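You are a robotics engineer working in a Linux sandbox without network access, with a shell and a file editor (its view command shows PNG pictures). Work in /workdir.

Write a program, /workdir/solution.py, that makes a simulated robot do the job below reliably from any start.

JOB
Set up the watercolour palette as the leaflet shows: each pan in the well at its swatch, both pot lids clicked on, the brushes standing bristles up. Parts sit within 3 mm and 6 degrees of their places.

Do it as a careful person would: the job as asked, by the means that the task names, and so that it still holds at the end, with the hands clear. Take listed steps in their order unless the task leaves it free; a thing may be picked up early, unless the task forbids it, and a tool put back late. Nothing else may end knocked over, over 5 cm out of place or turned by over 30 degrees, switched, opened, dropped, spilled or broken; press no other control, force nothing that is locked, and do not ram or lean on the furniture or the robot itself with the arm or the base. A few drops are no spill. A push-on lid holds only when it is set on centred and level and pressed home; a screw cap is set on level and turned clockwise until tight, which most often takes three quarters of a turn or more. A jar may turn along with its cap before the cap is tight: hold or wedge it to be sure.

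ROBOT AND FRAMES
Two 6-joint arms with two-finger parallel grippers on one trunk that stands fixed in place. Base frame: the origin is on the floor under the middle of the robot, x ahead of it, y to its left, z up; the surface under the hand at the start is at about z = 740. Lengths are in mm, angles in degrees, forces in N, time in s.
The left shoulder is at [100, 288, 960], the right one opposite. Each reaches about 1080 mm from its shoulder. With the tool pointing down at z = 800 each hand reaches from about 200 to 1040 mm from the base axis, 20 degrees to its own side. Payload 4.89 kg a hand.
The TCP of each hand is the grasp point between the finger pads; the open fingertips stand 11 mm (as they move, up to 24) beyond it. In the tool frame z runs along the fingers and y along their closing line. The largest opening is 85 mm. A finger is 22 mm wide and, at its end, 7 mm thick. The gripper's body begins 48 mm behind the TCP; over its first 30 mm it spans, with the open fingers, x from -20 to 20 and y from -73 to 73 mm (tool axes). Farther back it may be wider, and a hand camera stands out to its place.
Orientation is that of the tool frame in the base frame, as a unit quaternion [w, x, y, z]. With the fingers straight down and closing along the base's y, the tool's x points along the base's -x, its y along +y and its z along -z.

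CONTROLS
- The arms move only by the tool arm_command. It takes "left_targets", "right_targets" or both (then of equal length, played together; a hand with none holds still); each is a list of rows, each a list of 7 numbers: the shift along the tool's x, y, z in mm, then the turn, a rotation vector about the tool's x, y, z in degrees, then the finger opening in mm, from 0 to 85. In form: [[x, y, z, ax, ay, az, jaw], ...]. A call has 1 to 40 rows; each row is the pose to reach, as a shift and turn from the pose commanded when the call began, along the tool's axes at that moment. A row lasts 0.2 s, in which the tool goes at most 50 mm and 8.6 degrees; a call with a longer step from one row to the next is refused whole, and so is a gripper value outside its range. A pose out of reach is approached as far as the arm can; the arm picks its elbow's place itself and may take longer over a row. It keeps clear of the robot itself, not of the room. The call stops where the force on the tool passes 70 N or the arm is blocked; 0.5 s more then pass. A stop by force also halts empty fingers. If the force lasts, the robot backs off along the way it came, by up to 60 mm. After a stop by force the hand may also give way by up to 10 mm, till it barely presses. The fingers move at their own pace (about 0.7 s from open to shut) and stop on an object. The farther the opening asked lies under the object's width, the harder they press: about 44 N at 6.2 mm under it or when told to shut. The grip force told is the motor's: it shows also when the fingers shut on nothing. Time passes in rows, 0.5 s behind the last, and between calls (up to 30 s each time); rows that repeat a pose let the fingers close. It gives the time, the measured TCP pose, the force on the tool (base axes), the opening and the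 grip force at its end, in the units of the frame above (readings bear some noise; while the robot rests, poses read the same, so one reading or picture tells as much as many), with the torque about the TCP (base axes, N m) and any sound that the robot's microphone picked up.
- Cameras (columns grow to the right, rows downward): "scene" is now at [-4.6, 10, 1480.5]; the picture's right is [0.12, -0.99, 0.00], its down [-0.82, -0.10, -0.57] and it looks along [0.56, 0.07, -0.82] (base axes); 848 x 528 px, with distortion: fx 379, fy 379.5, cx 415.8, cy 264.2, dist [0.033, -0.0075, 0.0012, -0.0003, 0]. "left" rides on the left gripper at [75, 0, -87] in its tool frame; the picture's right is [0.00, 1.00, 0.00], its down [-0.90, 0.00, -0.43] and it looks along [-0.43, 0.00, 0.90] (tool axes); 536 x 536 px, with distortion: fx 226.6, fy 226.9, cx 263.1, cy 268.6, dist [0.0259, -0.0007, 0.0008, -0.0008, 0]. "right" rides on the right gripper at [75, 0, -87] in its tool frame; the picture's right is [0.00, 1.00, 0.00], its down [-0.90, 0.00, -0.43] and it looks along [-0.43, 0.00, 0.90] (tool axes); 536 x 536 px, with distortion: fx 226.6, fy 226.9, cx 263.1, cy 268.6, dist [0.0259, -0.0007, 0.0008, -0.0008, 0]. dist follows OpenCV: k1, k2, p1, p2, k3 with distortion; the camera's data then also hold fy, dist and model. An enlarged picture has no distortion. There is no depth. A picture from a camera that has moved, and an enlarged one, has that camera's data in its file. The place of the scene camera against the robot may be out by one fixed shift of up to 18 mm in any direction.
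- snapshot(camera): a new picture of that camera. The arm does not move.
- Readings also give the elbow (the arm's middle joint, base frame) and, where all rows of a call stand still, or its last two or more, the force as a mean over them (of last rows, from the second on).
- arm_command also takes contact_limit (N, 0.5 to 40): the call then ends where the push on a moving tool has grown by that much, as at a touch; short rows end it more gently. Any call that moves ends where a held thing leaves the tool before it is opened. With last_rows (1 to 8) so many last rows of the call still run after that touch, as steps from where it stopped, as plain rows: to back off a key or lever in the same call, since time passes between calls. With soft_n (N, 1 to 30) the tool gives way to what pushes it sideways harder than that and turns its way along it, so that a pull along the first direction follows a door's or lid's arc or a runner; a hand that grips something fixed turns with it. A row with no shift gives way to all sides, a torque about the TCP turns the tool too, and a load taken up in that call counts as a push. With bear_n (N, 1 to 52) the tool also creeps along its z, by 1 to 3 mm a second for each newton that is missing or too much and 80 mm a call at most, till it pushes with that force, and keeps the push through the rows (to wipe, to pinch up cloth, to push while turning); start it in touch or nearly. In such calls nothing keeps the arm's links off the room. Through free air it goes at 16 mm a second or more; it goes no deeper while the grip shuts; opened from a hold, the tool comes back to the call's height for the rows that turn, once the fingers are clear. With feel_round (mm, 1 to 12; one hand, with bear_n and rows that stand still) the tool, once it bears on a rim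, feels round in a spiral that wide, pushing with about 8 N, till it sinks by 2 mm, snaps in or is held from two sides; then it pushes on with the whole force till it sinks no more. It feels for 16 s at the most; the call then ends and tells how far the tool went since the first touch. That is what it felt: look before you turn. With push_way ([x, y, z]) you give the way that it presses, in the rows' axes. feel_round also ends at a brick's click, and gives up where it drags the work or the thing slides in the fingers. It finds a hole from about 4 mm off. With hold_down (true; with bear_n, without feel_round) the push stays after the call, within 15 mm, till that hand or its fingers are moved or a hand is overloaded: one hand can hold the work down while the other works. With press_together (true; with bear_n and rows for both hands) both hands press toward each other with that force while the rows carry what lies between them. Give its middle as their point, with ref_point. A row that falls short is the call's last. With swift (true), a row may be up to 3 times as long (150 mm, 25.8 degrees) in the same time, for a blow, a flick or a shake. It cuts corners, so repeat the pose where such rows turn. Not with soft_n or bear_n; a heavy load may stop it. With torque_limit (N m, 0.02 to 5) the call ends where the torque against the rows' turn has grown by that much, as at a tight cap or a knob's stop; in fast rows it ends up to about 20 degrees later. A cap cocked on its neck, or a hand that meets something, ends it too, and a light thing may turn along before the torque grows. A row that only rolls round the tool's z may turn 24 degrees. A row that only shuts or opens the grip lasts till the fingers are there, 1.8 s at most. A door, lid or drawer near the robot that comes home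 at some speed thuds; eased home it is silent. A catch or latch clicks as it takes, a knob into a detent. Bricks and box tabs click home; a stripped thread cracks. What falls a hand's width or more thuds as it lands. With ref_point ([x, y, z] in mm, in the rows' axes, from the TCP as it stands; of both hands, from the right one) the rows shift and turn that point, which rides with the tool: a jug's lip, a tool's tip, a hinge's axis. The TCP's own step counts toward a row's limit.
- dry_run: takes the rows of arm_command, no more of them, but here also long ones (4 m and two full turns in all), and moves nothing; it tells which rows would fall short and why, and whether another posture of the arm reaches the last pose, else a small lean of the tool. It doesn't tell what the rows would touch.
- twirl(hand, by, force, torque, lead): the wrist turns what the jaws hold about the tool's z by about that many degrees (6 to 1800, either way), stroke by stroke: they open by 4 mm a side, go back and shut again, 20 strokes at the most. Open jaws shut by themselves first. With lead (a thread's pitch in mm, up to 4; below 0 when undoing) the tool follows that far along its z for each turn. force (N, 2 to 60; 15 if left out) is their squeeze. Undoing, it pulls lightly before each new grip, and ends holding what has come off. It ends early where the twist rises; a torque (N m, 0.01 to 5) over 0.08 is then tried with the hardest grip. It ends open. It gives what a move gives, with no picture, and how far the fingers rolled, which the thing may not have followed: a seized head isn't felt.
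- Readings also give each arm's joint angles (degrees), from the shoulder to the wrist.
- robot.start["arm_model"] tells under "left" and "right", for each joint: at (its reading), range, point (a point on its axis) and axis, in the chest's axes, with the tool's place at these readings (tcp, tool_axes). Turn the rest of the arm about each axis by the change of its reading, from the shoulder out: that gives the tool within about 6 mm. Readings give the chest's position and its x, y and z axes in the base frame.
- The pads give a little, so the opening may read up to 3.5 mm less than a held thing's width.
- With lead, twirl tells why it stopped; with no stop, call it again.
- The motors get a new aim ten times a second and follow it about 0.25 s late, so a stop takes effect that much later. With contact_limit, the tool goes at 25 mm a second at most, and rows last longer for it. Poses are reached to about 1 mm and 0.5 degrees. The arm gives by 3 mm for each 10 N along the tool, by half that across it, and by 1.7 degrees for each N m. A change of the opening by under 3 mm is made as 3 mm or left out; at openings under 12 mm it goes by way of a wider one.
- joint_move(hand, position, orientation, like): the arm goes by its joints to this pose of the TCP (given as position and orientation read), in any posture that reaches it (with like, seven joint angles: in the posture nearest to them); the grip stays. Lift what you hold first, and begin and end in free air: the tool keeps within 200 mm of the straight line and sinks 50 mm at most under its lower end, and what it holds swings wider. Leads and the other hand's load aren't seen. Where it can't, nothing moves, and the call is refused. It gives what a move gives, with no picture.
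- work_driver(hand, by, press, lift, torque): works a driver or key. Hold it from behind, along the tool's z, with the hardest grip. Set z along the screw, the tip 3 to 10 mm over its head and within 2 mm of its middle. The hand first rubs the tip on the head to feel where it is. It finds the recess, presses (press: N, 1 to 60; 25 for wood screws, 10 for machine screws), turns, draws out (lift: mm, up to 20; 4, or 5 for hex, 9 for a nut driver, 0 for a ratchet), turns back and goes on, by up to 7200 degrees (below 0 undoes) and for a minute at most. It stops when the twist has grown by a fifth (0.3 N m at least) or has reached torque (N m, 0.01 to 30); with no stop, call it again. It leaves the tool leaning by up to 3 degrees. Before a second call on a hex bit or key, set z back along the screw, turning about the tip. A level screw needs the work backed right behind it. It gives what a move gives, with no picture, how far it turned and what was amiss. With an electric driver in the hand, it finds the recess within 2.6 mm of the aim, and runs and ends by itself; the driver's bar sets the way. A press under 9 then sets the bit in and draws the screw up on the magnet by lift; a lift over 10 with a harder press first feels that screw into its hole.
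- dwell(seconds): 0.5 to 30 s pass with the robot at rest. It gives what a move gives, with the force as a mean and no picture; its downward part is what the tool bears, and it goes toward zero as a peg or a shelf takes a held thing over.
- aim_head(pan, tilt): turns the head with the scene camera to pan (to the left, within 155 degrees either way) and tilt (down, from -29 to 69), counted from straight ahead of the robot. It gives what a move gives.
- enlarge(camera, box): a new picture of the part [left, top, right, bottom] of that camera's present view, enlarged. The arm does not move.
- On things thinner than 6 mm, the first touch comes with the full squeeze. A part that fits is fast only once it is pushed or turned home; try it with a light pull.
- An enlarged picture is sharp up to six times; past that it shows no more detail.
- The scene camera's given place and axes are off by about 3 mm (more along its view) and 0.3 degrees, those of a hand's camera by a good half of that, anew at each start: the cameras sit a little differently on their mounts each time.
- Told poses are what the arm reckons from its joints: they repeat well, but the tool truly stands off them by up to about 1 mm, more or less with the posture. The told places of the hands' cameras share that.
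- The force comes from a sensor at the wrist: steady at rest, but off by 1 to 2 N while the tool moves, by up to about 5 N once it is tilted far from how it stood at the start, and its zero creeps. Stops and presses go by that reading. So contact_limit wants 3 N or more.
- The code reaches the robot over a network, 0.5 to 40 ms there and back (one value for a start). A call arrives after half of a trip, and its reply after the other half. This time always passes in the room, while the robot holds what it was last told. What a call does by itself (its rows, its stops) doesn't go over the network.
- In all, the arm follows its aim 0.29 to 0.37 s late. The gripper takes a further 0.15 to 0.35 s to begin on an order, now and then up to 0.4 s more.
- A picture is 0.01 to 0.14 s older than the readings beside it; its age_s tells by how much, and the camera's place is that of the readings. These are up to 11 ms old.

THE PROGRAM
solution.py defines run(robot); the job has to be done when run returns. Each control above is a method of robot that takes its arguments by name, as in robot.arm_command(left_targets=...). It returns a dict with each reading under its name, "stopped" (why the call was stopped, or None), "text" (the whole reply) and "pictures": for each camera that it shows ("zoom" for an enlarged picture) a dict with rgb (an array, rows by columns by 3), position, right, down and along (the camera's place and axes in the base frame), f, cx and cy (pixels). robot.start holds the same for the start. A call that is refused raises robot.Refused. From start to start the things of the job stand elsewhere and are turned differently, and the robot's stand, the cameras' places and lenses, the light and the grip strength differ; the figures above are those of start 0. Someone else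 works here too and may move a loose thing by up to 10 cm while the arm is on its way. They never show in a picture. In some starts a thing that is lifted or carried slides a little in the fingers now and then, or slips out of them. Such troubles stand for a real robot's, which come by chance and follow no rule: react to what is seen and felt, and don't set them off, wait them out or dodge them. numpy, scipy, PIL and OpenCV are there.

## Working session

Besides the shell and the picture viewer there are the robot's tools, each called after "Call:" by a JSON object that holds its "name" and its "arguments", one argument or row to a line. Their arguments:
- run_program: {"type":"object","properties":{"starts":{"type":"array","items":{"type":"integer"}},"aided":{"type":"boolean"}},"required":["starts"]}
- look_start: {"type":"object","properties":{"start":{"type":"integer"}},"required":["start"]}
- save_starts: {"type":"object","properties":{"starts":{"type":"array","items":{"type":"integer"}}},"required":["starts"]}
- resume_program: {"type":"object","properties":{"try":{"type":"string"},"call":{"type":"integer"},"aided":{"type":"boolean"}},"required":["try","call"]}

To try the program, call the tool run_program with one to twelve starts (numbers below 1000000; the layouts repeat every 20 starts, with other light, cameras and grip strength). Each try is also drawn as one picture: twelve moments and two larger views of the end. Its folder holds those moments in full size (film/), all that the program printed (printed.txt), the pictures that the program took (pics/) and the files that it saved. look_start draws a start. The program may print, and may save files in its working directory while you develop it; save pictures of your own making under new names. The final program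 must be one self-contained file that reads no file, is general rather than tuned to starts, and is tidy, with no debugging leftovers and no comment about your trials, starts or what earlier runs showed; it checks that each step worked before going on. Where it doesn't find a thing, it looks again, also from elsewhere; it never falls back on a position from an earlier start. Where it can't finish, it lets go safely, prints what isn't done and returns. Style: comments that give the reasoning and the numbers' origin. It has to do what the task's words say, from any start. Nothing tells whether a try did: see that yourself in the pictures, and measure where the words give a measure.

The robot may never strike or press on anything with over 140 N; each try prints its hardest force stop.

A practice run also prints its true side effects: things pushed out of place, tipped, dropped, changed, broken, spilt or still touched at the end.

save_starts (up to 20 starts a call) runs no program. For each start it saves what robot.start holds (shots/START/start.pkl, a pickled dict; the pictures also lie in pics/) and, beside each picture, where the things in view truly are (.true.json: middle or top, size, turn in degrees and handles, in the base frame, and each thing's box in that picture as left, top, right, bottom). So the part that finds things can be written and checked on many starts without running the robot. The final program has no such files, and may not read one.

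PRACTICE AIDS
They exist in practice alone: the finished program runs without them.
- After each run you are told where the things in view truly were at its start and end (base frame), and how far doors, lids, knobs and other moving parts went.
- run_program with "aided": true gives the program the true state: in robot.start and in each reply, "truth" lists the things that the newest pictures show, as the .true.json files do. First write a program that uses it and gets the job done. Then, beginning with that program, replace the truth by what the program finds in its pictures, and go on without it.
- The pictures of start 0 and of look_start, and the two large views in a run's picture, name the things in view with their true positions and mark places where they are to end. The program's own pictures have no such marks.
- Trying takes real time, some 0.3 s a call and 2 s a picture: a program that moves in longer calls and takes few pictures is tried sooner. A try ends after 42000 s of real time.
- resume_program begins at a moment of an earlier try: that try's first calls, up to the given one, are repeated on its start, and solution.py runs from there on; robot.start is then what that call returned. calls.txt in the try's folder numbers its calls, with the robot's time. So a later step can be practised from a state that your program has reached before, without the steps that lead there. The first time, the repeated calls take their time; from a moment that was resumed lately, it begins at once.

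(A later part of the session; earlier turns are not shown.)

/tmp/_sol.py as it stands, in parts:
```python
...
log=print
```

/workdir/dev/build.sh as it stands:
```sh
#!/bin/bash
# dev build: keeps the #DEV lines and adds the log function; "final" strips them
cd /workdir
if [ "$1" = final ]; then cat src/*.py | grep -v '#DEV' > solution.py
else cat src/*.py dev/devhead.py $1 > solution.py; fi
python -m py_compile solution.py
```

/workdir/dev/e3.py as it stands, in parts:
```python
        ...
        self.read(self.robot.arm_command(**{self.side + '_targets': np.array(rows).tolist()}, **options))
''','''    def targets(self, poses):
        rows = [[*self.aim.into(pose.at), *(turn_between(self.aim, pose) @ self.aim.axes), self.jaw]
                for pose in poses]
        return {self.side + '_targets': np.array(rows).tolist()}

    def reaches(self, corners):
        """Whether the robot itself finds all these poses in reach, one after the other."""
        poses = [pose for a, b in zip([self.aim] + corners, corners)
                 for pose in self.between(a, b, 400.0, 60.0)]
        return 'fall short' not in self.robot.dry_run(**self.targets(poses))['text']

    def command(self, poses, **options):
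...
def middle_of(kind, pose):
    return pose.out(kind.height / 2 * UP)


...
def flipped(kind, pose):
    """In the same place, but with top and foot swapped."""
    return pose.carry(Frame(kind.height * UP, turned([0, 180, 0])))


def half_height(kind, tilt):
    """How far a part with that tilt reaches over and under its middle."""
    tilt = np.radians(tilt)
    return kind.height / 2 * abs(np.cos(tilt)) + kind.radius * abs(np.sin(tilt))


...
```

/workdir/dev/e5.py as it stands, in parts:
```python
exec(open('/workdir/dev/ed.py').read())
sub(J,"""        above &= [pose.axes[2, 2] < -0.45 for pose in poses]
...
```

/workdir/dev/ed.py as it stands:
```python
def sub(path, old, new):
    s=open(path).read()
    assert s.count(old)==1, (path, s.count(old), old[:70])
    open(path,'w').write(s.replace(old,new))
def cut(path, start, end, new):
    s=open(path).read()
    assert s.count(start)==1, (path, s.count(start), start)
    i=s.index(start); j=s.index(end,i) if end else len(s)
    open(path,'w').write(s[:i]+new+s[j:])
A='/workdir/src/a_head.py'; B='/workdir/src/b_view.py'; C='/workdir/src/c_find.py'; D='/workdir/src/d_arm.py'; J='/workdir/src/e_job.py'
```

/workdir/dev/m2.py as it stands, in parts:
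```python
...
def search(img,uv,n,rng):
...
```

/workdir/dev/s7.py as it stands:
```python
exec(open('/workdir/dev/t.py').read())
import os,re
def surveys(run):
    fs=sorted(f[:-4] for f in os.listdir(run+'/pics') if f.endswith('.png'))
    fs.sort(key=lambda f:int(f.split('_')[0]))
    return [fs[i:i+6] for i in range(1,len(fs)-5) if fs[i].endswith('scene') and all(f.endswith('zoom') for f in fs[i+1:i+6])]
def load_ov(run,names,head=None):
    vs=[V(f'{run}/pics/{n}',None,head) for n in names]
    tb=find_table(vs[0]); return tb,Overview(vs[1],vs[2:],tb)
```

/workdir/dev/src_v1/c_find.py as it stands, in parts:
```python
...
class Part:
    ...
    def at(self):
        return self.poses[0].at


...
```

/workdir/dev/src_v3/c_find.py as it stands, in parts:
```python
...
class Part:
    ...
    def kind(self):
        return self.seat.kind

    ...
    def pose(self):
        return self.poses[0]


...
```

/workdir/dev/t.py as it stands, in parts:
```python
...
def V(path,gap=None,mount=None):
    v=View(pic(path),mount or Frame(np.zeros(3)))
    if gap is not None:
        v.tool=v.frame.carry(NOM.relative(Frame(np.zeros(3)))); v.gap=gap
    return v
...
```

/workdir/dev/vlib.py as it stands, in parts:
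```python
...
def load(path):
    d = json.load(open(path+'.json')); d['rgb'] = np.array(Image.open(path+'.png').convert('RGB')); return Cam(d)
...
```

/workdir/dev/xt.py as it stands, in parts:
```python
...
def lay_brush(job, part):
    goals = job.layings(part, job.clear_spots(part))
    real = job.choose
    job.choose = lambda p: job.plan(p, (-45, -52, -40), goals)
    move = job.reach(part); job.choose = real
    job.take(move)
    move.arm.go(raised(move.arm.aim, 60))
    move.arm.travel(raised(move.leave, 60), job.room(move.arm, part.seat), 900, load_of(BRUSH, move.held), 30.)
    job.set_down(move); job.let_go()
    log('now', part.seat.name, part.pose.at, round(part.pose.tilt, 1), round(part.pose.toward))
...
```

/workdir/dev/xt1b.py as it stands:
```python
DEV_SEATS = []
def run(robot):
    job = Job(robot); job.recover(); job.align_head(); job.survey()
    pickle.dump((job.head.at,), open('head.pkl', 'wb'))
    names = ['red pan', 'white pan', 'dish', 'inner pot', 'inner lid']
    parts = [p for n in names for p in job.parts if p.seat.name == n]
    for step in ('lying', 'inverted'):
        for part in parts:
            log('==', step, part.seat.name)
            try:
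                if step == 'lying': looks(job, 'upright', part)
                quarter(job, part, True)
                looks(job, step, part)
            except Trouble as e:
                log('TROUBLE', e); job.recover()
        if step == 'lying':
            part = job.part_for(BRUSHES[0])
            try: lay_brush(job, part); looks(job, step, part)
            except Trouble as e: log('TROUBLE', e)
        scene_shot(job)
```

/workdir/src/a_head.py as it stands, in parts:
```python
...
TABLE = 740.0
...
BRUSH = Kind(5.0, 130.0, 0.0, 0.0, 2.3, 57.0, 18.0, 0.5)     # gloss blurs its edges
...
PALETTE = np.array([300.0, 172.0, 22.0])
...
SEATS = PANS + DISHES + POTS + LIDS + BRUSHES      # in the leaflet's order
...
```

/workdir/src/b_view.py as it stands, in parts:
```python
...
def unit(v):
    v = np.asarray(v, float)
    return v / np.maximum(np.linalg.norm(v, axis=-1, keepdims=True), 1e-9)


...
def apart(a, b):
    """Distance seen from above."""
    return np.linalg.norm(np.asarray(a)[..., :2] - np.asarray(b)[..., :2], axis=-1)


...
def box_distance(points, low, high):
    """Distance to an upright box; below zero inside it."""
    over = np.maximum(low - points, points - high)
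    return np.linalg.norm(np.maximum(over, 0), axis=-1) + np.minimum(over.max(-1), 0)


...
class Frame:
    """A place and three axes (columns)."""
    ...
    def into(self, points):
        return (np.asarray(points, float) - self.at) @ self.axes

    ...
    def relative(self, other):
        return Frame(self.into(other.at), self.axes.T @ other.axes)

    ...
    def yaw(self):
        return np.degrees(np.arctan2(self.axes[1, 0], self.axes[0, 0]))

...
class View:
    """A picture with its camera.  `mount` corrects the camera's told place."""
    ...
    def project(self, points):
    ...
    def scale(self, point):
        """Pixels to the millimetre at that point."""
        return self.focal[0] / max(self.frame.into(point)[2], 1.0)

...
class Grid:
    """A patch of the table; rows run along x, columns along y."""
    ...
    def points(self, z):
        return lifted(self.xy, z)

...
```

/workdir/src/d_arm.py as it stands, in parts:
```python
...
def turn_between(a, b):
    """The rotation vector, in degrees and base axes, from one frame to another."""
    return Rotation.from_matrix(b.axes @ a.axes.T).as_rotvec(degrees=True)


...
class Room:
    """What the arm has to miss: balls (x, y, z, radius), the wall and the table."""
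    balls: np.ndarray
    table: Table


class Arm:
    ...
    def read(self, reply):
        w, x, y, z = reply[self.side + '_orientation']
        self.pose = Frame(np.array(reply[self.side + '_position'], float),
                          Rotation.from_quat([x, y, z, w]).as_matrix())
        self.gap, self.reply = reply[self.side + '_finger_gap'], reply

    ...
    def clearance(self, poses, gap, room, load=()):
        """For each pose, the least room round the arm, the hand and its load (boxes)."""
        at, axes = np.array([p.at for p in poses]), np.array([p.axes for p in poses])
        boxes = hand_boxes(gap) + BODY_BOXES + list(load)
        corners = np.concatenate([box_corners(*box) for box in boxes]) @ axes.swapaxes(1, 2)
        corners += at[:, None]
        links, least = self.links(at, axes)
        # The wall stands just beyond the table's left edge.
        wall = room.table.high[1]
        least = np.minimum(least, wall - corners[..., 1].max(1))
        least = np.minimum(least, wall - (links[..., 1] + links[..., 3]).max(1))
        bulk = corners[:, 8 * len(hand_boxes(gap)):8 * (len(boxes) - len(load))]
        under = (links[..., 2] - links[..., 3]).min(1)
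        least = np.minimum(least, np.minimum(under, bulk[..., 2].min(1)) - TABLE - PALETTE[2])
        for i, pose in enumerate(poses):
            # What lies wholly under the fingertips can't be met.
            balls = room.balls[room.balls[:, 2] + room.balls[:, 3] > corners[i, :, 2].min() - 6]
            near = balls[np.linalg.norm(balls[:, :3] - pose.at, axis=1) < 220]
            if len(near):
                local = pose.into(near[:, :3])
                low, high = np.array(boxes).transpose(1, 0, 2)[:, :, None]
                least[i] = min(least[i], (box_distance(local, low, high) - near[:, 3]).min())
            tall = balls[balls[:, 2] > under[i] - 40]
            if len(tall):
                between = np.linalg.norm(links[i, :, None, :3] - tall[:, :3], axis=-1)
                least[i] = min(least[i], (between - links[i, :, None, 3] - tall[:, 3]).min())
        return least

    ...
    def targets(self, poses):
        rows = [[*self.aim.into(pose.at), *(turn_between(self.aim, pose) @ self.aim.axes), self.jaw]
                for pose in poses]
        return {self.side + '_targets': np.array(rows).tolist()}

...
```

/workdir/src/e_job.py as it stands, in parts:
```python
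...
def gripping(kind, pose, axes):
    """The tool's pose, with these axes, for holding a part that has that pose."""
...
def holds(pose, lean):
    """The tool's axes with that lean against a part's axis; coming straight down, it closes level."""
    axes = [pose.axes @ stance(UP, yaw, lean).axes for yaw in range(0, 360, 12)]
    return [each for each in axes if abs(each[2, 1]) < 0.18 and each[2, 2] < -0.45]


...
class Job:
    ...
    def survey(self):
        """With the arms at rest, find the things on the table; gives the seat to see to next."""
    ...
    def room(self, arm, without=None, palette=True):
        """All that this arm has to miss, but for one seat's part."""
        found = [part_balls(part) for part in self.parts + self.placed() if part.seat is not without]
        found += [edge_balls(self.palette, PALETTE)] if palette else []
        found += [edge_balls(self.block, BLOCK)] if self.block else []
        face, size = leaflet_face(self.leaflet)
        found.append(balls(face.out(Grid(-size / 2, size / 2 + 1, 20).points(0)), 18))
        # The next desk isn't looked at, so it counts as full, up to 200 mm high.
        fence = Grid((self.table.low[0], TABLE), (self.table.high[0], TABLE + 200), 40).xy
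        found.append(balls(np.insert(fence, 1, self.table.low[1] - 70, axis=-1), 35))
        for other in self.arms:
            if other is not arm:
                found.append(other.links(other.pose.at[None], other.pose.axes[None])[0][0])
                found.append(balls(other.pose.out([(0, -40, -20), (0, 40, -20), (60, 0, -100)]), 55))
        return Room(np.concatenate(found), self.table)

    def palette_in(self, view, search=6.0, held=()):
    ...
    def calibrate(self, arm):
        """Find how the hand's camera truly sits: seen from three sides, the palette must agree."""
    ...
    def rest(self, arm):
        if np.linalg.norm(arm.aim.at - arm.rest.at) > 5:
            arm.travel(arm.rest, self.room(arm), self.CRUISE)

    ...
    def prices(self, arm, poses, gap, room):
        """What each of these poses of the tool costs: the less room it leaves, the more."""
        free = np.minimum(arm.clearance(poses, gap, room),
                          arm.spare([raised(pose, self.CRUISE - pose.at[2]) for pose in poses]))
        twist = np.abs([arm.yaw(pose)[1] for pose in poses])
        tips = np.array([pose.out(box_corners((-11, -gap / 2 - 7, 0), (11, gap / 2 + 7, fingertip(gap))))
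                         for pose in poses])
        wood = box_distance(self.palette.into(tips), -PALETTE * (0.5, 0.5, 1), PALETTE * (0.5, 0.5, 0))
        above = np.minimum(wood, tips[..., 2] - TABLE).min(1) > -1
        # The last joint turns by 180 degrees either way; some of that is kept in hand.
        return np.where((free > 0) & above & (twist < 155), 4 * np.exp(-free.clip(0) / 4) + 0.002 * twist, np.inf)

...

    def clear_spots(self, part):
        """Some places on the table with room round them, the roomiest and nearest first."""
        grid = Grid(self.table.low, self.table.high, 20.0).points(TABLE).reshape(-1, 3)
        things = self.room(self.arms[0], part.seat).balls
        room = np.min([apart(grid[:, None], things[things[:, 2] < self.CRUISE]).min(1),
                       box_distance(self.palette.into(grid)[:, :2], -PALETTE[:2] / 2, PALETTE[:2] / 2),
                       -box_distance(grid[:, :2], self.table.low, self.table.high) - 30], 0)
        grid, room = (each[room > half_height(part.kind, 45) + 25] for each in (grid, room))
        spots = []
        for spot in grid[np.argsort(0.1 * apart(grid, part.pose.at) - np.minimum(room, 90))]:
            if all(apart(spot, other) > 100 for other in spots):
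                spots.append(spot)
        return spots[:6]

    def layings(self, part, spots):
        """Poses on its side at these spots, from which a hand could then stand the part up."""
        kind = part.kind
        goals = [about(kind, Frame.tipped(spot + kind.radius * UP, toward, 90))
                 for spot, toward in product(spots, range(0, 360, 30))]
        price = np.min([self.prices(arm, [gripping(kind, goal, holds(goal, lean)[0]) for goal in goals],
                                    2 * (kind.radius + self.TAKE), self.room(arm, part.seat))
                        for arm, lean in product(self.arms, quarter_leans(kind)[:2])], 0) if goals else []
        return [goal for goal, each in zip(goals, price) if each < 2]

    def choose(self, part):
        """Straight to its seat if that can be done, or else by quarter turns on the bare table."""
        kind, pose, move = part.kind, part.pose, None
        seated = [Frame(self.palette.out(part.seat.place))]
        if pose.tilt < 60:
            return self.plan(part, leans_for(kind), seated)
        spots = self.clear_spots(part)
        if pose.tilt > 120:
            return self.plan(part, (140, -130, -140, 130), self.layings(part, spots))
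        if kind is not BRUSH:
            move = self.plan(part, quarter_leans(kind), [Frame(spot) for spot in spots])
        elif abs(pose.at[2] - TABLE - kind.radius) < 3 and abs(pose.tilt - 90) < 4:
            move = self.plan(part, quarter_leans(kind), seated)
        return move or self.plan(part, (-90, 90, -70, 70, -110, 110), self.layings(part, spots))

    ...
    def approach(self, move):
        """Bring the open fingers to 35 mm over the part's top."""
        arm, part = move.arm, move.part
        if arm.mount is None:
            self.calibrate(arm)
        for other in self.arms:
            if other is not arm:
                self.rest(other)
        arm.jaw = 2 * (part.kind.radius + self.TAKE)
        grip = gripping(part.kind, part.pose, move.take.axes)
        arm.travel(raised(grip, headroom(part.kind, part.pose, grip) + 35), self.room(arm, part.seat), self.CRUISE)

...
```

```bash
cd /workdir; grep -v "route\|  palette\|brush cost" runs/026_start1/log.txt | cut -c1-200 | tail -n +6
```

```text
== lying red pan
TROUBLE no hand has room for it
== lying white pan
plan left lean -130 yaw [-12. -30.] cost 2.72 from [567. 378. 752.] 180 0 to [566.8  93.  756.5]
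  located [568.58 379.67 739.97] off [ 1.58  1.67 -0.03] [  0.05   0.96 158.  ]
  down [0.05 0.69 0.51] None
  gripped 32.9 31.9 [-0.5, 0.5, -0.7]
now white pan [576.71  86.6  756.76] 89.8 150
== lying dish
plan left lean -130 yaw [36. 30.] cost 2.23 from [612.62 -26.82 756.  ] 180 0 to [585.07 -54.   762.  ]
  located [614.23 -26.91 739.93] off [ 1.62 -0.09 -0.07] [  0.18   0.94 138.  ]
  down [ 0.11 -0.12 -0.03] None
  gripped 43.9 32.5 [-1.1, 0.6, 0.8]
now dish [598.85 -45.85 762.07] 90.0 -150
== lying inner pot
plan left lean 180 yaw [-36.] cost 3.05 from [673.08 -80.35 774.  ] 180 0 to None
  located [673.79 -79.91 739.97] off [ 0.71  0.44 -0.03] [  0.07   0.9  186.  ]
plan left lean 180 yaw [-35.] cost 3.04 from [673.79 -79.91 773.97] 180 -83 to None
  located [673.43 -79.9  739.74] off [-0.36  0.01 -0.23] [  0.06   0.9  186.  ]
plan left lean 180 yaw [-37.] cost 3.05 from [673.43 -79.9  773.74] 180 -85 to None
  located [673.72 -80.12 739.87] off [ 0.29 -0.22  0.13] [  0.03   0.91 186.  ]
plan left lean 180 yaw [-26.] cost 3.05 from [673.72 -80.12 773.87] 180 -50 to None
  located [673.59 -79.87 739.74] off [-0.13  0.26 -0.12] [  0.04   0.89 186.  ]
TROUBLE no hand has room for it
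== lying inner lid
plan right lean 180 yaw [12.] cost 3.02 from [ 836.03 -183.23  751.1 ] 180 0 to None
calibrated right [ 0.42  0.01  2.22 -0.01  0.07  0.02  0.68  0.4  -0.23] 1.69
  located [ 837.85 -183.25  739.38] off [ 1.83 -0.02 -0.62] [ 0.02  0.91 97.  ]
plan right lean 180 yaw [4.] cost 3.02 from [ 837.85 -183.25  750.48] 180 148 to None
  located [ 837.99 -183.26  739.87] off [ 0.14 -0.01  0.49] [ 0.08  0.92 97.  ]
plan right lean 180 yaw [11.] cost 3.02 from [ 837.99 -183.26  750.97] 180 -85 to None
  located [ 837.93 -183.13  739.5 ] off [-0.06  0.13 -0.37] [ 0.07  0.92 97.  ]
plan right lean 180 yaw [8.] cost 3.02 from [ 837.93 -183.13  750.6 ] 180 -172 to None
  located [ 837.72 -183.35  739.74] off [-0.21 -0.21  0.24] [ 0.1   0.92 97.  ]
TROUBLE no hand has room for it
plan right lean -25 yaw [12.] cost 0.57 from [ 567.02 -169.98  747.01] 0 0 to None
  located [ 567.84 -169.63  747.01] off [0.82 0.35 0.  ] [ 0.08  0.77 81.  ]
plan right lean -25 yaw [11.] cost 0.57 from [ 567.84 -169.63  747.01] 0 0 to None
  located [ 567.65 -168.78  747.01] off [-0.2   0.85  0.  ] [ 0.04  0.89 81.  ]
plan right lean -25 yaw [9.] cost 0.58 from [ 567.65 -168.78  747.01] 0 0 to None
  located [ 567.84 -169.64  747.01] off [ 0.19 -0.86  0.  ] [ 0.16  0.83 81.  ]
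plan right lean -25 yaw [13.] cost 0.57 from [ 567.84 -169.64  747.01] 0 0 to None
  located [ 567.76 -168.79  747.01] off [-0.08  0.85  0.  ] [ 0.07  0.92 81.  ]
TROUBLE no hand has room for it
overview at 202.1
== inverted red pan
TROUBLE no hand has room for it
== inverted white pan
plan left lean -33 yaw [-30.] cost 2.03 from [566.33  92.62 756.79] 90 -30 to None
  located [577.82  85.46 756.9 ] off [ 1.1  -1.14  0.14] [89.9   0.96 97.  ]
plan left lean -33 yaw [-30.] cost 2.04 from [567.43  91.48 756.92] 90 -30 to None
  located [577.55  85.63 756.88] off [-0.27  0.17 -0.02] [89.92  0.88 97.  ]
plan left lean -33 yaw [-30.] cost 2.04 from [567.18  91.68 756.9 ] 90 -30 to None
  located [577.48  85.61 756.87] off [-0.06 -0.02 -0.  ] [89.91  0.96 97.  ]
plan left lean -33 yaw [-30.] cost 2.04 from [567.11  91.64 756.89] 90 -30 to None
  located [577.55  85.63 756.85] off [ 0.06  0.02 -0.02] [89.87  0.97 97.  ]
TROUBLE no hand has room for it
== inverted dish
plan left lean -33 yaw [30.] cost 2.2 from [584.95 -53.78 762.08] 90 30 to None
  located [598.85 -44.68 762.01] off [ 0.    1.17 -0.06] [ 89.99   0.97 101.  ]
plan left lean -33 yaw [30.] cost 2.2 from [584.97 -52.63 762.02] 90 30 to None
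  located [598.61 -44.57 761.82] off [-0.24  0.1  -0.19] [ 89.99   0.97 101.  ]
plan left lean -33 yaw [30.] cost 2.2 from [584.73 -52.53 761.83] 90 30 to None
  located [598.64 -44.57 761.97] off [ 0.03 -0.    0.15] [ 89.97   0.96 101.  ]
plan left lean -33 yaw [30.] cost 2.2 from [584.76 -52.53 761.98] 90 30 to None
  located [598.75 -44.67 761.61] off [ 0.11 -0.1  -0.36] [ 89.99   0.97 101.  ]
TROUBLE no hand has room for it
== inverted inner pot
plan right lean 180 yaw [13.] cost 2.91 from [673.59 -79.87 773.74] 180 -71 to None
  located [674.34 -79.01 740.01] off [0.75 0.85 0.26] [  0.05   0.94 185.  ]
plan right lean 180 yaw [11.] cost 2.92 from [674.34 -79.01 774.01] 180 179 to None
  located [674.66 -79.36 739.9 ] off [ 0.32 -0.35 -0.11] [  0.07   0.92 186.  ]
plan right lean 180 yaw [16.] cost 2.91 from [674.66 -79.36 773.9 ] 180 -152 to None
  located [674.44 -78.93 739.88] off [-0.22  0.44 -0.02] [  0.08   0.94 186.  ]
plan right lean 180 yaw [22.] cost 2.92 from [674.44 -78.93 773.88] 180 154 to None
  located [674.46 -78.98 739.7 ] off [ 0.02 -0.05 -0.18] [  0.08   0.92 186.  ]
TROUBLE no hand has room for it
== inverted inner lid
plan right lean 180 yaw [5.] cost 3.02 from [ 837.72 -183.35  750.84] 180 41 to None
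  located [ 837.97 -183.34  739.56] off [ 0.26  0.01 -0.18] [ 0.03  0.93 97.  ]
plan right lean 180 yaw [10.] cost 3.02 from [ 837.97 -183.34  750.66] 180 46 to None
  located [ 838.09 -183.39  739.56] off [ 0.12 -0.05 -0.01] [ 0.06  0.91 97.  ]
plan right lean 180 yaw [3.] cost 3.03 from [ 838.09 -183.39  750.66] 180 -105 to None
  located [ 837.85 -183.35  739.45] off [-0.25  0.04 -0.11] [ 0.17  0.92 97.  ]
plan right lean 180 yaw [8.] cost 3.02 from [ 837.85 -183.35  750.55] 180 -172 to None
  located [ 837.77 -183.22  739.5 ] off [-0.07  0.13  0.05] [ 0.08  0.9  97.  ]
TROUBLE no hand has room for it
overview at 281.3
```

```bash
cd /workdir; cat > dev/off.py <<'EOF'
exec(open('/workdir/dev/s7.py').read())
class Stub:
    def __init__(s,n): s.start=pickle.load(open(f'/workdir/shots/{n%20}/start.pkl','rb'))
    def dry_run(s,**k): return {'text':''}
def head_of(run):
    m=re.search(r'head shift \[(.*)\]',open(run+'/log.txt').read()); return np.array(m.group(1).split(),float)
def offline(run,n,index=2):
    global DEV_SEATS, log
    DEV_SEATS=SEATS
    job=Job(Stub(n)); sv=surveys(run)
    told=V(f'{run}/pics/{sv[0][0]}').told
    job.head=Frame(head_of(run)@told.axes)
    for a in job.arms: a.pose=a.aim=a.rest
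    tb,ov=load_ov(run,sv[index],job.head); job.table=tb
    job.viewpoints=lambda: iter([ov])
    old=log; log=lambda *a:None
    job.survey(); log=old
    return job,ov
EOF
cat > dev/o1.py <<'EOF'
exec(open('/workdir/dev/off.py').read())
job,ov=offline('/workdir/runs/026_start1',1)
print(job.table)
for name in ['red pan','inner pot','inner lid','red brush']:
    part=[p for p in job.parts if p.seat.name==name][0]; kind=part.kind
    spots=job.clear_spots(part); print(name,part.pose.at,np.array(spots)[:,:2].tolist())
    goals=job.layings(part,spots); print(' layings',[(g.at[:2].round().tolist(),round(g.toward)) for g in goals])
    if kind is not BRUSH: part.poses=[flipped(kind,part.pose)]
    for arm in job.arms:
      for lean in ((140,-130,-140,130) if kind is not BRUSH else (-45,-52,-40)):
        takes=[gripping(kind,part.pose,a) for a in holds(part.pose,lean)]
        room=job.room(arm,part.seat)
        c=arm.clearance(takes,2*kind.radius+10,room)
        pr=job.prices(arm,takes,2*kind.radius+10,room)
        held=takes[0].relative(part.pose)
        leaves=[Frame(g.at-a@held.at,a) for g in goals for a in holds(g,lean)]
        c2=arm.clearance(leaves,2*kind.radius+6,room) if leaves else np.zeros(1)
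        print('  ',arm.side,lean,'take',c.max().round(1),np.isfinite(pr).sum(),'leave',c2.max().round(1),np.isfinite(job.prices(arm,leaves,2*kind.radius+6,room)).sum() if leaves else 0)
EOF
python dev/o1.py
```

```text
Table(low=array([ 472., -290.]), high=array([1228.,  578.]))
red pan [633. 416. 740.] [[732.0, 450.0], [632.0, 390.0], [1092.0, 410.0], [852.0, 470.0], [1092.0, 290.0], [572.0, 490.0]]
 layings [([737.0, 453.0], -150), ([735.0, 455.0], -120), ([732.0, 456.0], -90), ([729.0, 455.0], -60), ([727.0, 453.0], -30), ([638.0, 390.0], 180), ([637.0, 393.0], -150), ([635.0, 395.0], -120), ([632.0, 396.0], -90), ([629.0, 395.0], -60), ([627.0, 393.0], -30), ([857.0, 473.0], -150), ([855.0, 475.0], -120), ([577.0, 493.0], -150), ([575.0, 495.0], -120), ([572.0, 496.0], -90), ([569.0, 495.0], -60)]
   left 140 take 4.9 13 leave -8.0 0
   left -130 take 5.8 12 leave -5.7 0
   left -140 take 23.5 12 leave -16.7 0
   left 130 take -18.1 0 leave -5.7 0
   right 140 take 4.9 7 leave -75.1 0
   right -130 take 5.8 6 leave -71.1 0
   right -140 take 21.5 4 leave -75.1 0
   right 130 take -18.1 0 leave -71.1 0
inner pot [673.08 -80.35 740.  ] [[692.0, -90.0], [912.0, -110.0], [1012.0, -130.0], [1092.0, -50.0], [572.0, -90.0], [572.0, 90.0]]
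 layings [([684.0, -105.0], 60), ([692.0, -107.0], 90), ([700.0, -105.0], 120), ([707.0, -98.0], 150), ([684.0, -75.0], -60), ([677.0, -82.0], -30), ([927.0, -118.0], 150), ([1027.0, -138.0], 150), ([557.0, -98.0], 30), ([564.0, -105.0], 60), ([572.0, -107.0], 90), ([580.0, -105.0], 120), ([587.0, -98.0], 150), ([589.0, -90.0], 180), ([555.0, 90.0], 0), ([557.0, 82.0], 30), ([564.0, 75.0], 60), ([572.0, 73.0], 90), ([580.0, 75.0], 120), ([587.0, 82.0], 150), ([589.0, 90.0], 180), ([587.0, 98.0], -150), ([580.0, 105.0], -120), ([572.0, 107.0], -90), ([564.0, 105.0], -60), ([557.0, 98.0], -30)]
   left 140 take 14.7 14 leave 8.5 12
   left -130 take 15.6 9 leave 9.8 12
   left -140 take 26.0 10 leave -15.4 0
   left 130 take -8.3 0 leave 30.9 12
   right 140 take 14.7 15 leave 8.5 8
   right -130 take 15.6 12 leave 9.8 13
   right -140 take 26.0 20 leave -15.4 0
   right 130 take -8.3 0 leave 30.9 12
inner lid [ 836.03 -183.23  740.  ] [[872.0, -170.0], [972.0, -150.0], [1072.0, -170.0], [1092.0, -70.0], [892.0, -70.0], [1112.0, 30.0]]
 layings [([872.0, -176.0], 90), ([875.0, -175.0], 120), ([877.0, -173.0], 150), ([977.0, -153.0], 150), ([897.0, -73.0], 150), ([898.0, -70.0], 180), ([897.0, -67.0], -150)]
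   left 140 take 4.3 7 leave -187.2 0
   left -130 take 5.2 3 leave -158.3 0
   left -140 take 18.9 4 leave -187.2 0
   left 130 take -18.7 0 leave -158.3 0
   right 140 take 4.3 4 leave -51.1 0
   right -130 take 5.2 2 leave -16.5 0
   right -140 take 19.2 4 leave -51.1 0
   right 130 take -18.7 0 leave -16.5 0
red brush [ 567.03 -169.98  747.01] [[932.0, -130.0], [1032.0, -170.0], [1072.0, -70.0], [1112.0, 30.0], [1092.0, 130.0], [732.0, 450.0]]
 layings [([964.0, -186.0], 120), ([988.0, -162.0], 150), ([997.0, -130.0], 180), ([1088.0, -202.0], 150), ([764.0, 506.0], -120), ([732.0, 515.0], -90), ([700.0, 506.0], -60), ([676.0, 482.0], -30)]
   left -45 take 36.2 13 leave 7.8 0
   left -52 take 37.7 12 leave 23.4 0
   left -40 take 35.2 13 leave -3.6 0
   right -45 take 36.2 13 leave 7.8 0
   right -52 take 37.7 12 leave 13.7 0
   right -40 take 33.2 13 leave -3.6 0
```

```bash
cd /workdir; cat > dev/e6.py <<'EOF'
exec(open('/workdir/dev/ed.py').read())
sub(D,'''    """What the arm has to miss: balls (x, y, z, radius), the wall and the table."""
    balls: np.ndarray
    table: Table
''','''    """What the arm has to miss: balls (x, y, z, radius), the wall, the table and the palette."""
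    balls: np.ndarray
    table: Table
    palette: Frame

    def above(self, points):
        """How far these points are from the table and the palette."""
        wood = box_distance(self.palette.into(points), -PALETTE * (0.5, 0.5, 1), PALETTE * (0.5, 0.5, 0))
        return np.minimum(wood, points[..., 2] - TABLE)
''')
sub(D,"""        least = np.minimum(least, np.minimum(under, bulk[..., 2].min(1)) - TABLE - PALETTE[2])
""","""        least = np.min([least, room.above(bulk).min(1) - 8, under - TABLE - PALETTE[2]], 0)
""")
sub(D,"""        return 'fall short' not in self.robot.dry_run(**self.targets(poses))['text']
""","""        text = self.robot.dry_run(**self.targets(poses))['text']
        if 'fall short' in text: log('  DRY', self.side, [(p.at.round().tolist(), round(self.yaw(p)[0]), round(180 - p.tilt)) for p in corners[1::3]], len(poses), text)  #DEV
        return 'fall short' not in text
""")
sub(J,"Room(np.concatenate(found), self.table)","Room(np.concatenate(found), self.table, self.palette)")
sub(J,"""        wood = box_distance(self.palette.into(tips), -PALETTE * (0.5, 0.5, 1), PALETTE * (0.5, 0.5, 0))
        above = np.minimum(wood, tips[..., 2] - TABLE).min(1) > -1
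""","""        above = room.above(tips).min(1) > -1
""")
cut(J,"    def clear_spots(self, part):","    def layings(",'''    def clear_spots(self, part):
        """Places on the table with room round them, the roomiest and nearest first."""
        grid = Grid(self.table.low, self.table.high, 15.0).points(TABLE).reshape(-1, 3)
        things = self.room(self.arms[0], part.seat).balls
        # What lies on its side may roll, so the table's edge gets a wider berth.
        room = np.min([apart(grid[:, None], things[things[:, 2] < self.CRUISE]).min(1),
                       box_distance(self.palette.into(grid)[:, :2], -PALETTE[:2] / 2, PALETTE[:2] / 2),
                       -box_distance(grid[:, :2], self.table.low, self.table.high) - 20], 0)
        good = (room > half_height(part.kind, 45) + 20) & (self.leaflet.into(grid)[:, 0] < 40)
        spots = []
        for spot in grid[good][np.argsort(0.1 * apart(grid, part.pose.at)[good] - room[good].clip(0, 80))]:
            if all(apart(spot, other) > 55 for other in spots):
                spots.append(spot)
        return spots[:20]

''')
EOF
python dev/e6.py; sed -i 's/goals = job.layings(part, job.clear_spots(part))/goals = [raised(g, 9) for g in job.layings(part, job.clear_spots(part))]/' dev/xt.py; time python dev/o1.py | grep -v layings
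```

```text
Table(low=array([ 472., -290.]), high=array([1228.,  578.]))
red pan [633. 416. 740.] [[727.0, 430.0], [772.0, 475.0], [667.0, 400.0], [712.0, 490.0], [562.0, 490.0], [862.0, 475.0], [592.0, 430.0], [922.0, 490.0], [562.0, 85.0], [757.0, 370.0], [532.0, 430.0], [652.0, 520.0], [547.0, 280.0], [532.0, 340.0], [892.0, -95.0], [952.0, -95.0], [532.0, 220.0], [817.0, 520.0], [862.0, 325.0], [937.0, -155.0]]
   left 140 take 18.9 13 leave 21.2 17
   left -130 take 19.0 12 leave 22.5 17
   left -140 take 23.5 12 leave -2.7 0
   left 130 take -4.1 0 leave 34.1 24
   right 140 take 18.9 7 leave 21.2 7
   right -130 take 15.1 6 leave 22.5 16
   right -140 take 21.5 4 leave -2.7 0
   right 130 take -4.1 0 leave 32.4 14
inner pot [673.08 -80.35 740.  ] [[697.0, -95.0], [892.0, -95.0], [937.0, -140.0], [952.0, -80.0], [562.0, 85.0], [712.0, -155.0], [562.0, -80.0], [922.0, -200.0], [682.0, -215.0], [547.0, 10.0], [727.0, 430.0], [622.0, 100.0], [772.0, 475.0], [862.0, 475.0], [712.0, 490.0], [922.0, 490.0], [562.0, 460.0], [757.0, 370.0]]
   left 140 take 21.9 14 leave 22.5 26
   left -130 take 21.8 9 leave 23.8 22
   left -140 take 26.0 10 leave -1.4 0
   left 130 take 5.7 7 leave 44.9 28
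   right 140 take 21.9 15 leave 22.5 17
   right -130 take 15.6 12 leave 23.8 16
   right -140 take 26.0 20 leave -1.4 0
   right 130 take 5.7 9 leave 44.9 21
inner lid [ 836.03 -183.23  740.  ] [[862.0, -185.0], [892.0, -125.0], [922.0, -185.0], [952.0, -125.0], [892.0, -65.0], [727.0, -140.0], [952.0, -65.0], [802.0, -155.0], [682.0, -215.0], [817.0, -230.0], [562.0, 85.0], [562.0, -80.0], [727.0, -65.0], [547.0, 10.0], [622.0, -230.0], [727.0, 430.0], [772.0, 475.0], [622.0, 100.0], [532.0, -230.0], [862.0, 475.0]]
   left 140 take 18.3 7 leave 24.7 30
   left -130 take 10.3 3 leave 25.8 28
   left -140 take 18.9 4 leave 0.8 17
   left 130 take -4.7 0 leave 47.0 33
   right 140 take 18.3 4 leave 24.7 19
   right -130 take 5.8 2 leave 25.8 23
   right -140 take 19.2 4 leave 0.8 12
   right 130 take -4.7 0 leave 47.0 25
red brush [ 567.03 -169.98  747.01] [[892.0, -95.0], [937.0, -170.0], [952.0, -110.0], [727.0, 430.0], [772.0, 475.0], [862.0, 475.0]]
   left -45 take 36.2 13 leave 21.8 0
   left -52 take 37.7 12 leave 33.4 0
   left -40 take 35.2 13 leave 10.4 0
   right -45 take 36.2 13 leave 21.8 0
   right -52 take 37.7 12 leave 33.0 0
   right -40 take 33.2 13 leave 10.4 0
real	0m20.351s
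user	0m20.616s
sys	0m0.765s
```

```bash
cd /workdir; sed -i 's/(140, -130, -140, 130)/(140, -130)/' src/e_job.py; cat dev/xt.py dev/xt1b.py > dev/xt1.py; dev/build.sh dev/xt1.py
```

```text
(no output)
```

Call:
{"name": "run_program", "arguments": {
  "starts": [1],
  "aided": true
}}

```text
start 1: the program crashed; ended at 333 s after 196 calls; force stops 0; side effects: none; picture: runs/027_start1/film.png
truly, at the start (base frame, mm): wooden palette middle [760.0, 131.0, 751.0], turned -89.0 degrees; deep white pan middle [568.0, 380.0, 746.0], turned -98.0 degrees; deep silver pan middle [558.0, 167.0, 746.0], turned 34.0 degrees; deep gold pan middle [594.0, 314.0, 746.0], turned -121.0 degrees; deep copper pan middle [813.0, 345.0, 746.0], turned -87.0 degrees; deep bronze pan middle [623.0, 161.0, 746.0], turned 13.0 degrees; deep red pan middle [634.0, 417.0, 746.0], turned -102.0 degrees; deep pink pan middle [588.0, 233.0, 746.0], turned -83.0 degrees; deep purple pan middle [719.0, 327.0, 746.0], turned 9.0 degrees; deep blue pan middle [632.0, 41.0, 746.0], turned -7.0 degrees; deep teal pan middle [660.0, 325.0, 746.0], turned -88.0 degrees; deep green pan middle [634.0, 470.0, 746.0], turned -89.0 degrees; deep black pan middle [822.0, 397.0, 746.0], turned -6.0 degrees; steel water pot middle [789.0, -94.0, 757.0], turned -156.0 degrees; steel water pot middle [674.0, -79.0, 757.0], turned 93.0 degrees; mixing dish middle [614.0, -27.0, 748.0], turned 9.0 degrees
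truly, at the end (base frame, mm): wooden palette middle [760.0, 131.0, 751.0], turned -89.0 degrees; deep white pan middle [532.0, 353.0, 757.0], turned -90.0 degrees; deep silver pan middle [558.0, 167.0, 746.0], turned 34.0 degrees; deep gold pan middle [594.0, 314.0, 746.0], turned -121.0 degrees; deep copper pan middle [813.0, 345.0, 746.0], turned -87.0 degrees; deep bronze pan middle [623.0, 161.0, 746.0], turned 13.0 degrees; deep red pan middle [559.0, 85.0, 757.0], turned -30.0 degrees; deep pink pan middle [588.0, 233.0, 746.0], turned -83.0 degrees; deep purple pan middle [719.0, 327.0, 746.0], turned 9.0 degrees; deep blue pan middle [632.0, 41.0, 746.0], turned -7.0 degrees; deep teal pan middle [660.0, 325.0, 746.0], turned -88.0 degrees; deep green pan middle [634.0, 470.0, 746.0], turned -89.0 degrees; deep black pan middle [822.0, 397.0, 746.0], turned -6.0 degrees; steel water pot middle [789.0, -94.0, 757.0], turned -156.0 degrees; steel water pot middle [592.0, -66.0, 758.0], turned -90.0 degrees; mixing dish middle [565.0, 23.0, 762.0], turned 150.0 degrees
Traceback (most recent call last):
  File "solution.py", line 1784, in run
    scene_shot(job)
    ~~~~~~~~~~^^^^^
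  File "solution.py", line 1764, in scene_shot
    job.recover(); job.overview('scene', job.head); log('overview at', job.arms[0].reply['clock'])
    ~~~~~~~~~~~^^
  File "solution.py", line 1663, in recover
    self.rest(arm)
    ~~~~~~~~~^^^^^
  File "solution.py", line 1320, in rest
    arm.travel(arm.rest, self.room(arm), self.CRUISE)
    ~~~~~~~~~~^^^^^^^^^^^^^^^^^^^^^^^^^^^^^^^^^^^^^^^
  File "solution.py", line 986, in travel
    raise Trouble('no free way for the %s arm' % self.side)
<run_path>.Trouble: no free way for the left arm
```

```bash
cd /workdir; grep -v "route\|  palette\|brush cost" runs/027_start1/log.txt | cut -c1-330 | tail -n +6
```

```text
== lying red pan
plan left lean 140 yaw [60. 60.] cost 1.42 from [633. 416. 752.] 180 0 to [565.   90.2 756.5]
  located [633.58 416.29 740.51] off [0.58 0.29 0.51] [  0.16   0.99 166.  ]
  down [-0.48 -0.07  0.  ] None
  gripped 32.9 32.5 [-0.2, 0.2, 0.2]
now red pan [558.81  79.75 757.41] 90.2 60
== lying white pan
plan left lean 140 yaw [12.  0.] cost 0.75 from [567. 378. 752.] 180 0 to [538.  355.  756.5]
  located [567.36 379.67 740.51] off [0.36 1.67 0.51] [  0.09   1.   166.  ]
  down [-0.19  0.25 -0.1 ] None
  gripped 32.9 32.3 [-0.1, 0.3, 0.9]
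now white pan [526.23 354.94 757.24] 89.9 0
== lying dish
  DRY left [([603.0, -27.0, 767.0], 0, 40), ([553.0, 9.0, 771.0], -120, 50)] 10 left hand would fall short: row 7, 8, 9, 10 (row 7: joint 6 at its end (1 is at the shoulder); short by 9.0 mm and 137.0 degrees; another posture of the arm reaches the last pose)
  DRY left [([602.0, -34.0, 765.0], -144, 50), ([560.0, -35.0, 775.0], 0, 40)] 13 left hand would fall short: row 4, 5, 6, 7, 8, 9, 10 (row 4: joint 6 at its end (1 is at the shoulder); short by 4.0 mm and 120.0 degrees; another posture of the arm reaches the last pose)
plan left lean 180 yaw [-24.] cost 2.92 from [612.62 -26.82 756.  ] 180 0 to None
  located [613.74 -27.3  740.14] off [ 1.13 -0.47  0.14] [  0.18   0.96 167.  ]
plan left lean 140 yaw [   6. -120.] cost 1.28 from [613.74 -27.3  756.14] 180 -6 to [558.    18.07 762.  ]
  located [613.45 -27.43 739.94] off [-0.3  -0.14 -0.2 ] [  0.15   0.98 169.  ]
  down [-0.31 -0.12 -0.07] None
  gripped 43.9 32.1 [-0.1, 0.4, 1.4]
now dish [565.98  31.87 761.86] 89.7 -120
== lying inner pot
  DRY left [([664.0, -76.0, 776.0], -24, 40), ([573.0, -65.0, 768.0], -180, 50)] 11 left hand would fall short: row 7, 8, 9, 10, 11 (row 7: joint 6 at its end (1 is at the shoulder); short by 9.0 mm and 117.0 degrees; another posture of the arm reaches the last pose)
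plan left lean -130 yaw [108.   0.] cost 1.72 from [673.08 -80.35 774.  ] 180 0 to [575. -65. 758.]
  located [673.05 -79.23 739.32] off [-0.03  1.12 -0.68] [  0.05   0.97 178.  ]
  down [ 0.03 -0.04  0.06] None
  gripped 35.5 32.6 [-0.5, -0.2, 1.6]
now inner pot [609.07 -65.04 757.89] 90.0 -180
== lying inner lid
plan left lean 140 yaw [-36.  90.] cost 2.12 from [ 836.03 -183.23  751.1 ] 180 0 to [622.   105.55 760.5 ]
  located [ 837.35 -184.51  739.55] off [ 1.32 -1.28 -0.45] [ 0.13  0.85 94.  ]
  down [-0.14 -0.16  0.7 ] None
  gripped 40.8 32.4 [0.3, 0.3, 1.3]
now inner lid [621.89  94.25 759.35] 90.0 90
plan right lean -52 yaw [ 12. -30.] cost 1.09 from [ 567.12 -169.98  747.01] 0 0 to [640.71 -62.5  754.  ]
  SHORT [ -9.48 -14.57 123.7 ] [-0.4, 0.2, 0.0]
TROUBLE the right arm fell short
```

```bash
cd /workdir; cat > dev/e7.py <<'EOF'
exec(open('/workdir/dev/ed.py').read())
cut(D,"    def targets(self, poses):","    def reaches(",'''    def targets(self, poses):
        """The poses as rows; a turn that passes 180 degrees has to be told as going on."""
        rows, turn = [], np.zeros(3)
        for pose in poses:
            short = turn_between(self.aim, pose) @ self.aim.axes
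            turn = min(short, short - 360 * unit(short), key=lambda way: np.linalg.norm(way - turn))
            rows.append(np.r_[self.aim.into(pose.at), turn, self.jaw].tolist())
        return {self.side + '_targets': rows}

''')
sub(J,"""        if arm.mount is None:
            self.calibrate(arm)
        for other in self.arms:
            if other is not arm:
                self.rest(other)
""","""        for other in self.arms:
            if other is not arm:
                self.rest(other)
        if arm.mount is None:
            self.calibrate(arm)
""")
EOF
python dev/e7.py; dev/build.sh dev/xt1.py
```

```text
(no output)
```

Call:
{"name": "run_program", "arguments": {
  "starts": [1],
  "aided": true
}}

```text
start 1: the program ran to its end; ended at 678 s after 356 calls; force stops 0; side effects: none; picture: runs/028_start1/film.png
truly, at the start (base frame, mm): wooden palette middle [760.0, 131.0, 751.0], turned -89.0 degrees; deep white pan middle [568.0, 380.0, 746.0], turned -98.0 degrees; deep silver pan middle [558.0, 167.0, 746.0], turned 34.0 degrees; deep gold pan middle [594.0, 314.0, 746.0], turned -121.0 degrees; deep copper pan middle [813.0, 345.0, 746.0], turned -87.0 degrees; deep bronze pan middle [623.0, 161.0, 746.0], turned 13.0 degrees; deep red pan middle [634.0, 417.0, 746.0], turned -102.0 degrees; deep pink pan middle [588.0, 233.0, 746.0], turned -83.0 degrees; deep purple pan middle [719.0, 327.0, 746.0], turned 9.0 degrees; deep blue pan middle [632.0, 41.0, 746.0], turned -7.0 degrees; deep teal pan middle [660.0, 325.0, 746.0], turned -88.0 degrees; deep green pan middle [634.0, 470.0, 746.0], turned -89.0 degrees; deep black pan middle [822.0, 397.0, 746.0], turned -6.0 degrees; steel water pot middle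 [789.0, -94.0, 757.0], turned -156.0 degrees; steel water pot middle [674.0, -79.0, 757.0], turned 93.0 degrees; mixing dish middle [614.0, -27.0, 748.0], turned 9.0 degrees
truly, at the end (base frame, mm):
```

```bash
cd /workdir; grep -v "route\|  palette\|brush cost" runs/028_start1/log.txt | cut -c1-330 | tail -n +18
```

```text
== lying dish
plan left lean 140 yaw [   0. -120.] cost 1.27 from [612.62 -26.82 756.  ] 180 0 to [558.    18.07 762.  ]
  located [613.42 -27.37 740.34] off [ 0.81 -0.55  0.34] [  0.07   0.97 169.  ]
  down [0.26 0.27 0.13] None
  gripped 43.2 32.3 [-0.2, -0.4, 1.5]
now dish [565.87  31.75 762.02] 90.1 -120
== lying inner pot
plan left lean 140 yaw [ -24. -180.] cost 1.41 from [673.08 -80.35 774.  ] 180 0 to [575. -65. 758.]
  located [673.3  -79.85 739.86] off [ 0.22  0.5  -0.14] [  0.19   0.95 188.  ]
  down [ 0.23 -0.12  0.08] None
  gripped 35.5 32.4 [-0.7, -0.9, 2.0]
now inner pot [609.92 -64.74 757.72] 89.9 -180
== lying inner lid
plan left lean 140 yaw [-36.  90.] cost 2.11 from [ 836.03 -183.23  751.1 ] 180 0 to [622.   105.55 760.5 ]
  located [ 837.1  -184.35  739.3 ] off [ 1.07 -1.12 -0.7 ] [ 0.09  0.85 94.  ]
  down [-0.09 -0.12  0.25] None
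  gripped 40.8 32.1 [-0.2, -0.3, 1.4]
now inner lid [621.87  94.47 759.45] 90.2 90
plan right lean -52 yaw [ 12. -30.] cost 1.08 from [ 567.18 -169.93  747.01] 0 0 to [640.71 -62.5  754.  ]
calibrated right [ 0.31  0.16  2.41 -0.02  0.07  0.02  0.66  0.34 -0.23] 1.84
  located [ 568.43 -169.44  747.01] off [ 1.26  0.49 -0.  ] [ 0.02  0.72 81.  ]
  down [-0.11  0.11  0.52] None
  gripped 10.3 28.8 [-0.6, -0.3, 1.4]
now red brush [640.4  -62.22 751.04] 89.9 -30
overview at 330.8
== inverted red pan
plan left lean -90 yaw [-120. -120.] cost 1.01 from [565.48  90.38 757.5 ] 90 -120 to [550.  105.2 756.5]
  located [556.83  80.02 756.58] off [-2.72  0.08 -0.88] [ 90.16   0.85 167.  ]
  down [ 0.77 -0.83  0.15] None
  gripped 32.4 24.9 [-0.5, -0.2, 0.8]
now red pan [544.53  94.65 756.58] 90.2 60
== inverted white pan
plan left lean 50 yaw [  0. -12.] cost 0.83 from [538.13 355.43 757.  ] 90 -180 to [577. 400. 740.]
  located [524.4  351.65 756.63] off [-1.73 -3.73 -0.34] [ 89.79   0.79 102.  ]
  down [-0.25  0.    0.43] None
  gripped 32.4 32.4 [0.3, -0.1, 1.3]
now white pan [577.03 400.45 752.81] 179.8 169
== inverted dish
plan left lean -40 yaw [ 60. -12.] cost 1.29 from [557.86  17.9  761.99] 90 60 to [562.  10. 740.]
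  located [566.35  32.52 761.34] off [ 0.49  0.76 -0.68] [ 89.99   1.   101.  ]
  down [ 0.17 -0.4  -0.35] None
  gripped 43.6 32.1 [-0.9, 0.2, 1.5]
now dish [562.47  10.1  756.14] 179.8 -86
== inverted inner pot
plan left lean 50 yaw [-180. -180.] cost 1.56 from [575.92 -64.8  757.76] 90 0 to [562. -80. 740.]
  located [609.53 -63.36 758.  ] off [-0.4   1.38  0.28] [ 89.99   0.85 123.  ]
  down [-0.16 -0.21 -0.41] None
  gripped 35.2 33.1 [-1.4, 1.0, 0.0]
now inner pot [562.2  -79.87 773.6 ] 179.8 129
== inverted inner lid
plan right lean 50 yaw [ 90. 120.] cost 1.65 from [621.89 105.57 759.41] 90 -90 to [ 922. -155.  740.]
  located [621.64 108.18 760.1 ] off [-0.23 13.71  0.65] [91.11  0.68 98.  ]
plan left lean -40 yaw [91. 12.] cost 1.94 from [621.83  97.08 759.89] 89 91 to [757. 370. 740.]
  located [621.02  94.76 759.2 ] off [ -0.62 -13.41  -0.9 ] [90.15  0.84 95.  ]
plan left lean -40 yaw [-90. -48.] cost 1.42 from [621.04 105.86 759.17] 90 -90 to [ 922. -155.  740.]
  located [621.59  93.71 758.81] off [ 0.57 -1.05 -0.39] [ 89.93   0.68 165.  ]
  down [ 0.14 -0.07 -0.12] None
  gripped 40.4 32.5 [-0.5, 0.5, -0.7]
now inner lid [ 921.96 -155.66  751.82] 179.9 -53
overview at 655.5
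```

```bash
cd /workdir; cat > dev/sh.py <<'EOF'
exec(open('/workdir/dev/off.py').read())
def shots(run):
    out=[]
    for tag,name,pose,d in pickle.load(open(run+'/shots.pkl','rb')):
        v=View.__new__(View); v.__dict__.update(d); v.rgb=v.rgb.astype(np.float32)
        for k in ('told','frame','tool'): setattr(v,k,Frame(*d[k]))
        out.append((tag,[s for s in SEATS if s.name==name][0],Frame(*pose),v))
    return out
def crop(v,kind,pose,n=190):
    m=middle_of(kind,pose); c=v.project(m); r=v.scale(m)*(max(kind.radius,kind.height/2)+12)
    M=np.array([[n/2/r,0,n/2-c[0]*n/2/r],[0,n/2/r,n/2-c[1]*n/2/r]])
    return cv2.warpAffine(v.rgb.astype(np.uint8),M,(n,n),flags=cv2.INTER_AREA)
EOF
cat > dev/o2.py <<'EOF'
exec(open('/workdir/dev/sh.py').read())
S=shots('/workdir/runs/028_start1')
rows=[]
for name in ['red pan','white pan','dish','inner pot','inner lid']:
    row=[]
    for tag in ('upright','lying','inverted'):
        l=[crop(v,s.kind,p) for t,s,p,v in S if t==tag and s.name==name][:3]
        row+=l+[np.zeros((190,190,3),np.uint8)]*(3-len(l))
    rows.append(np.hstack(row))
Image.fromarray(np.vstack(rows)).save('/workdir/v/a.png')
EOF
python dev/o2.py
```

```text
(no output)
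```

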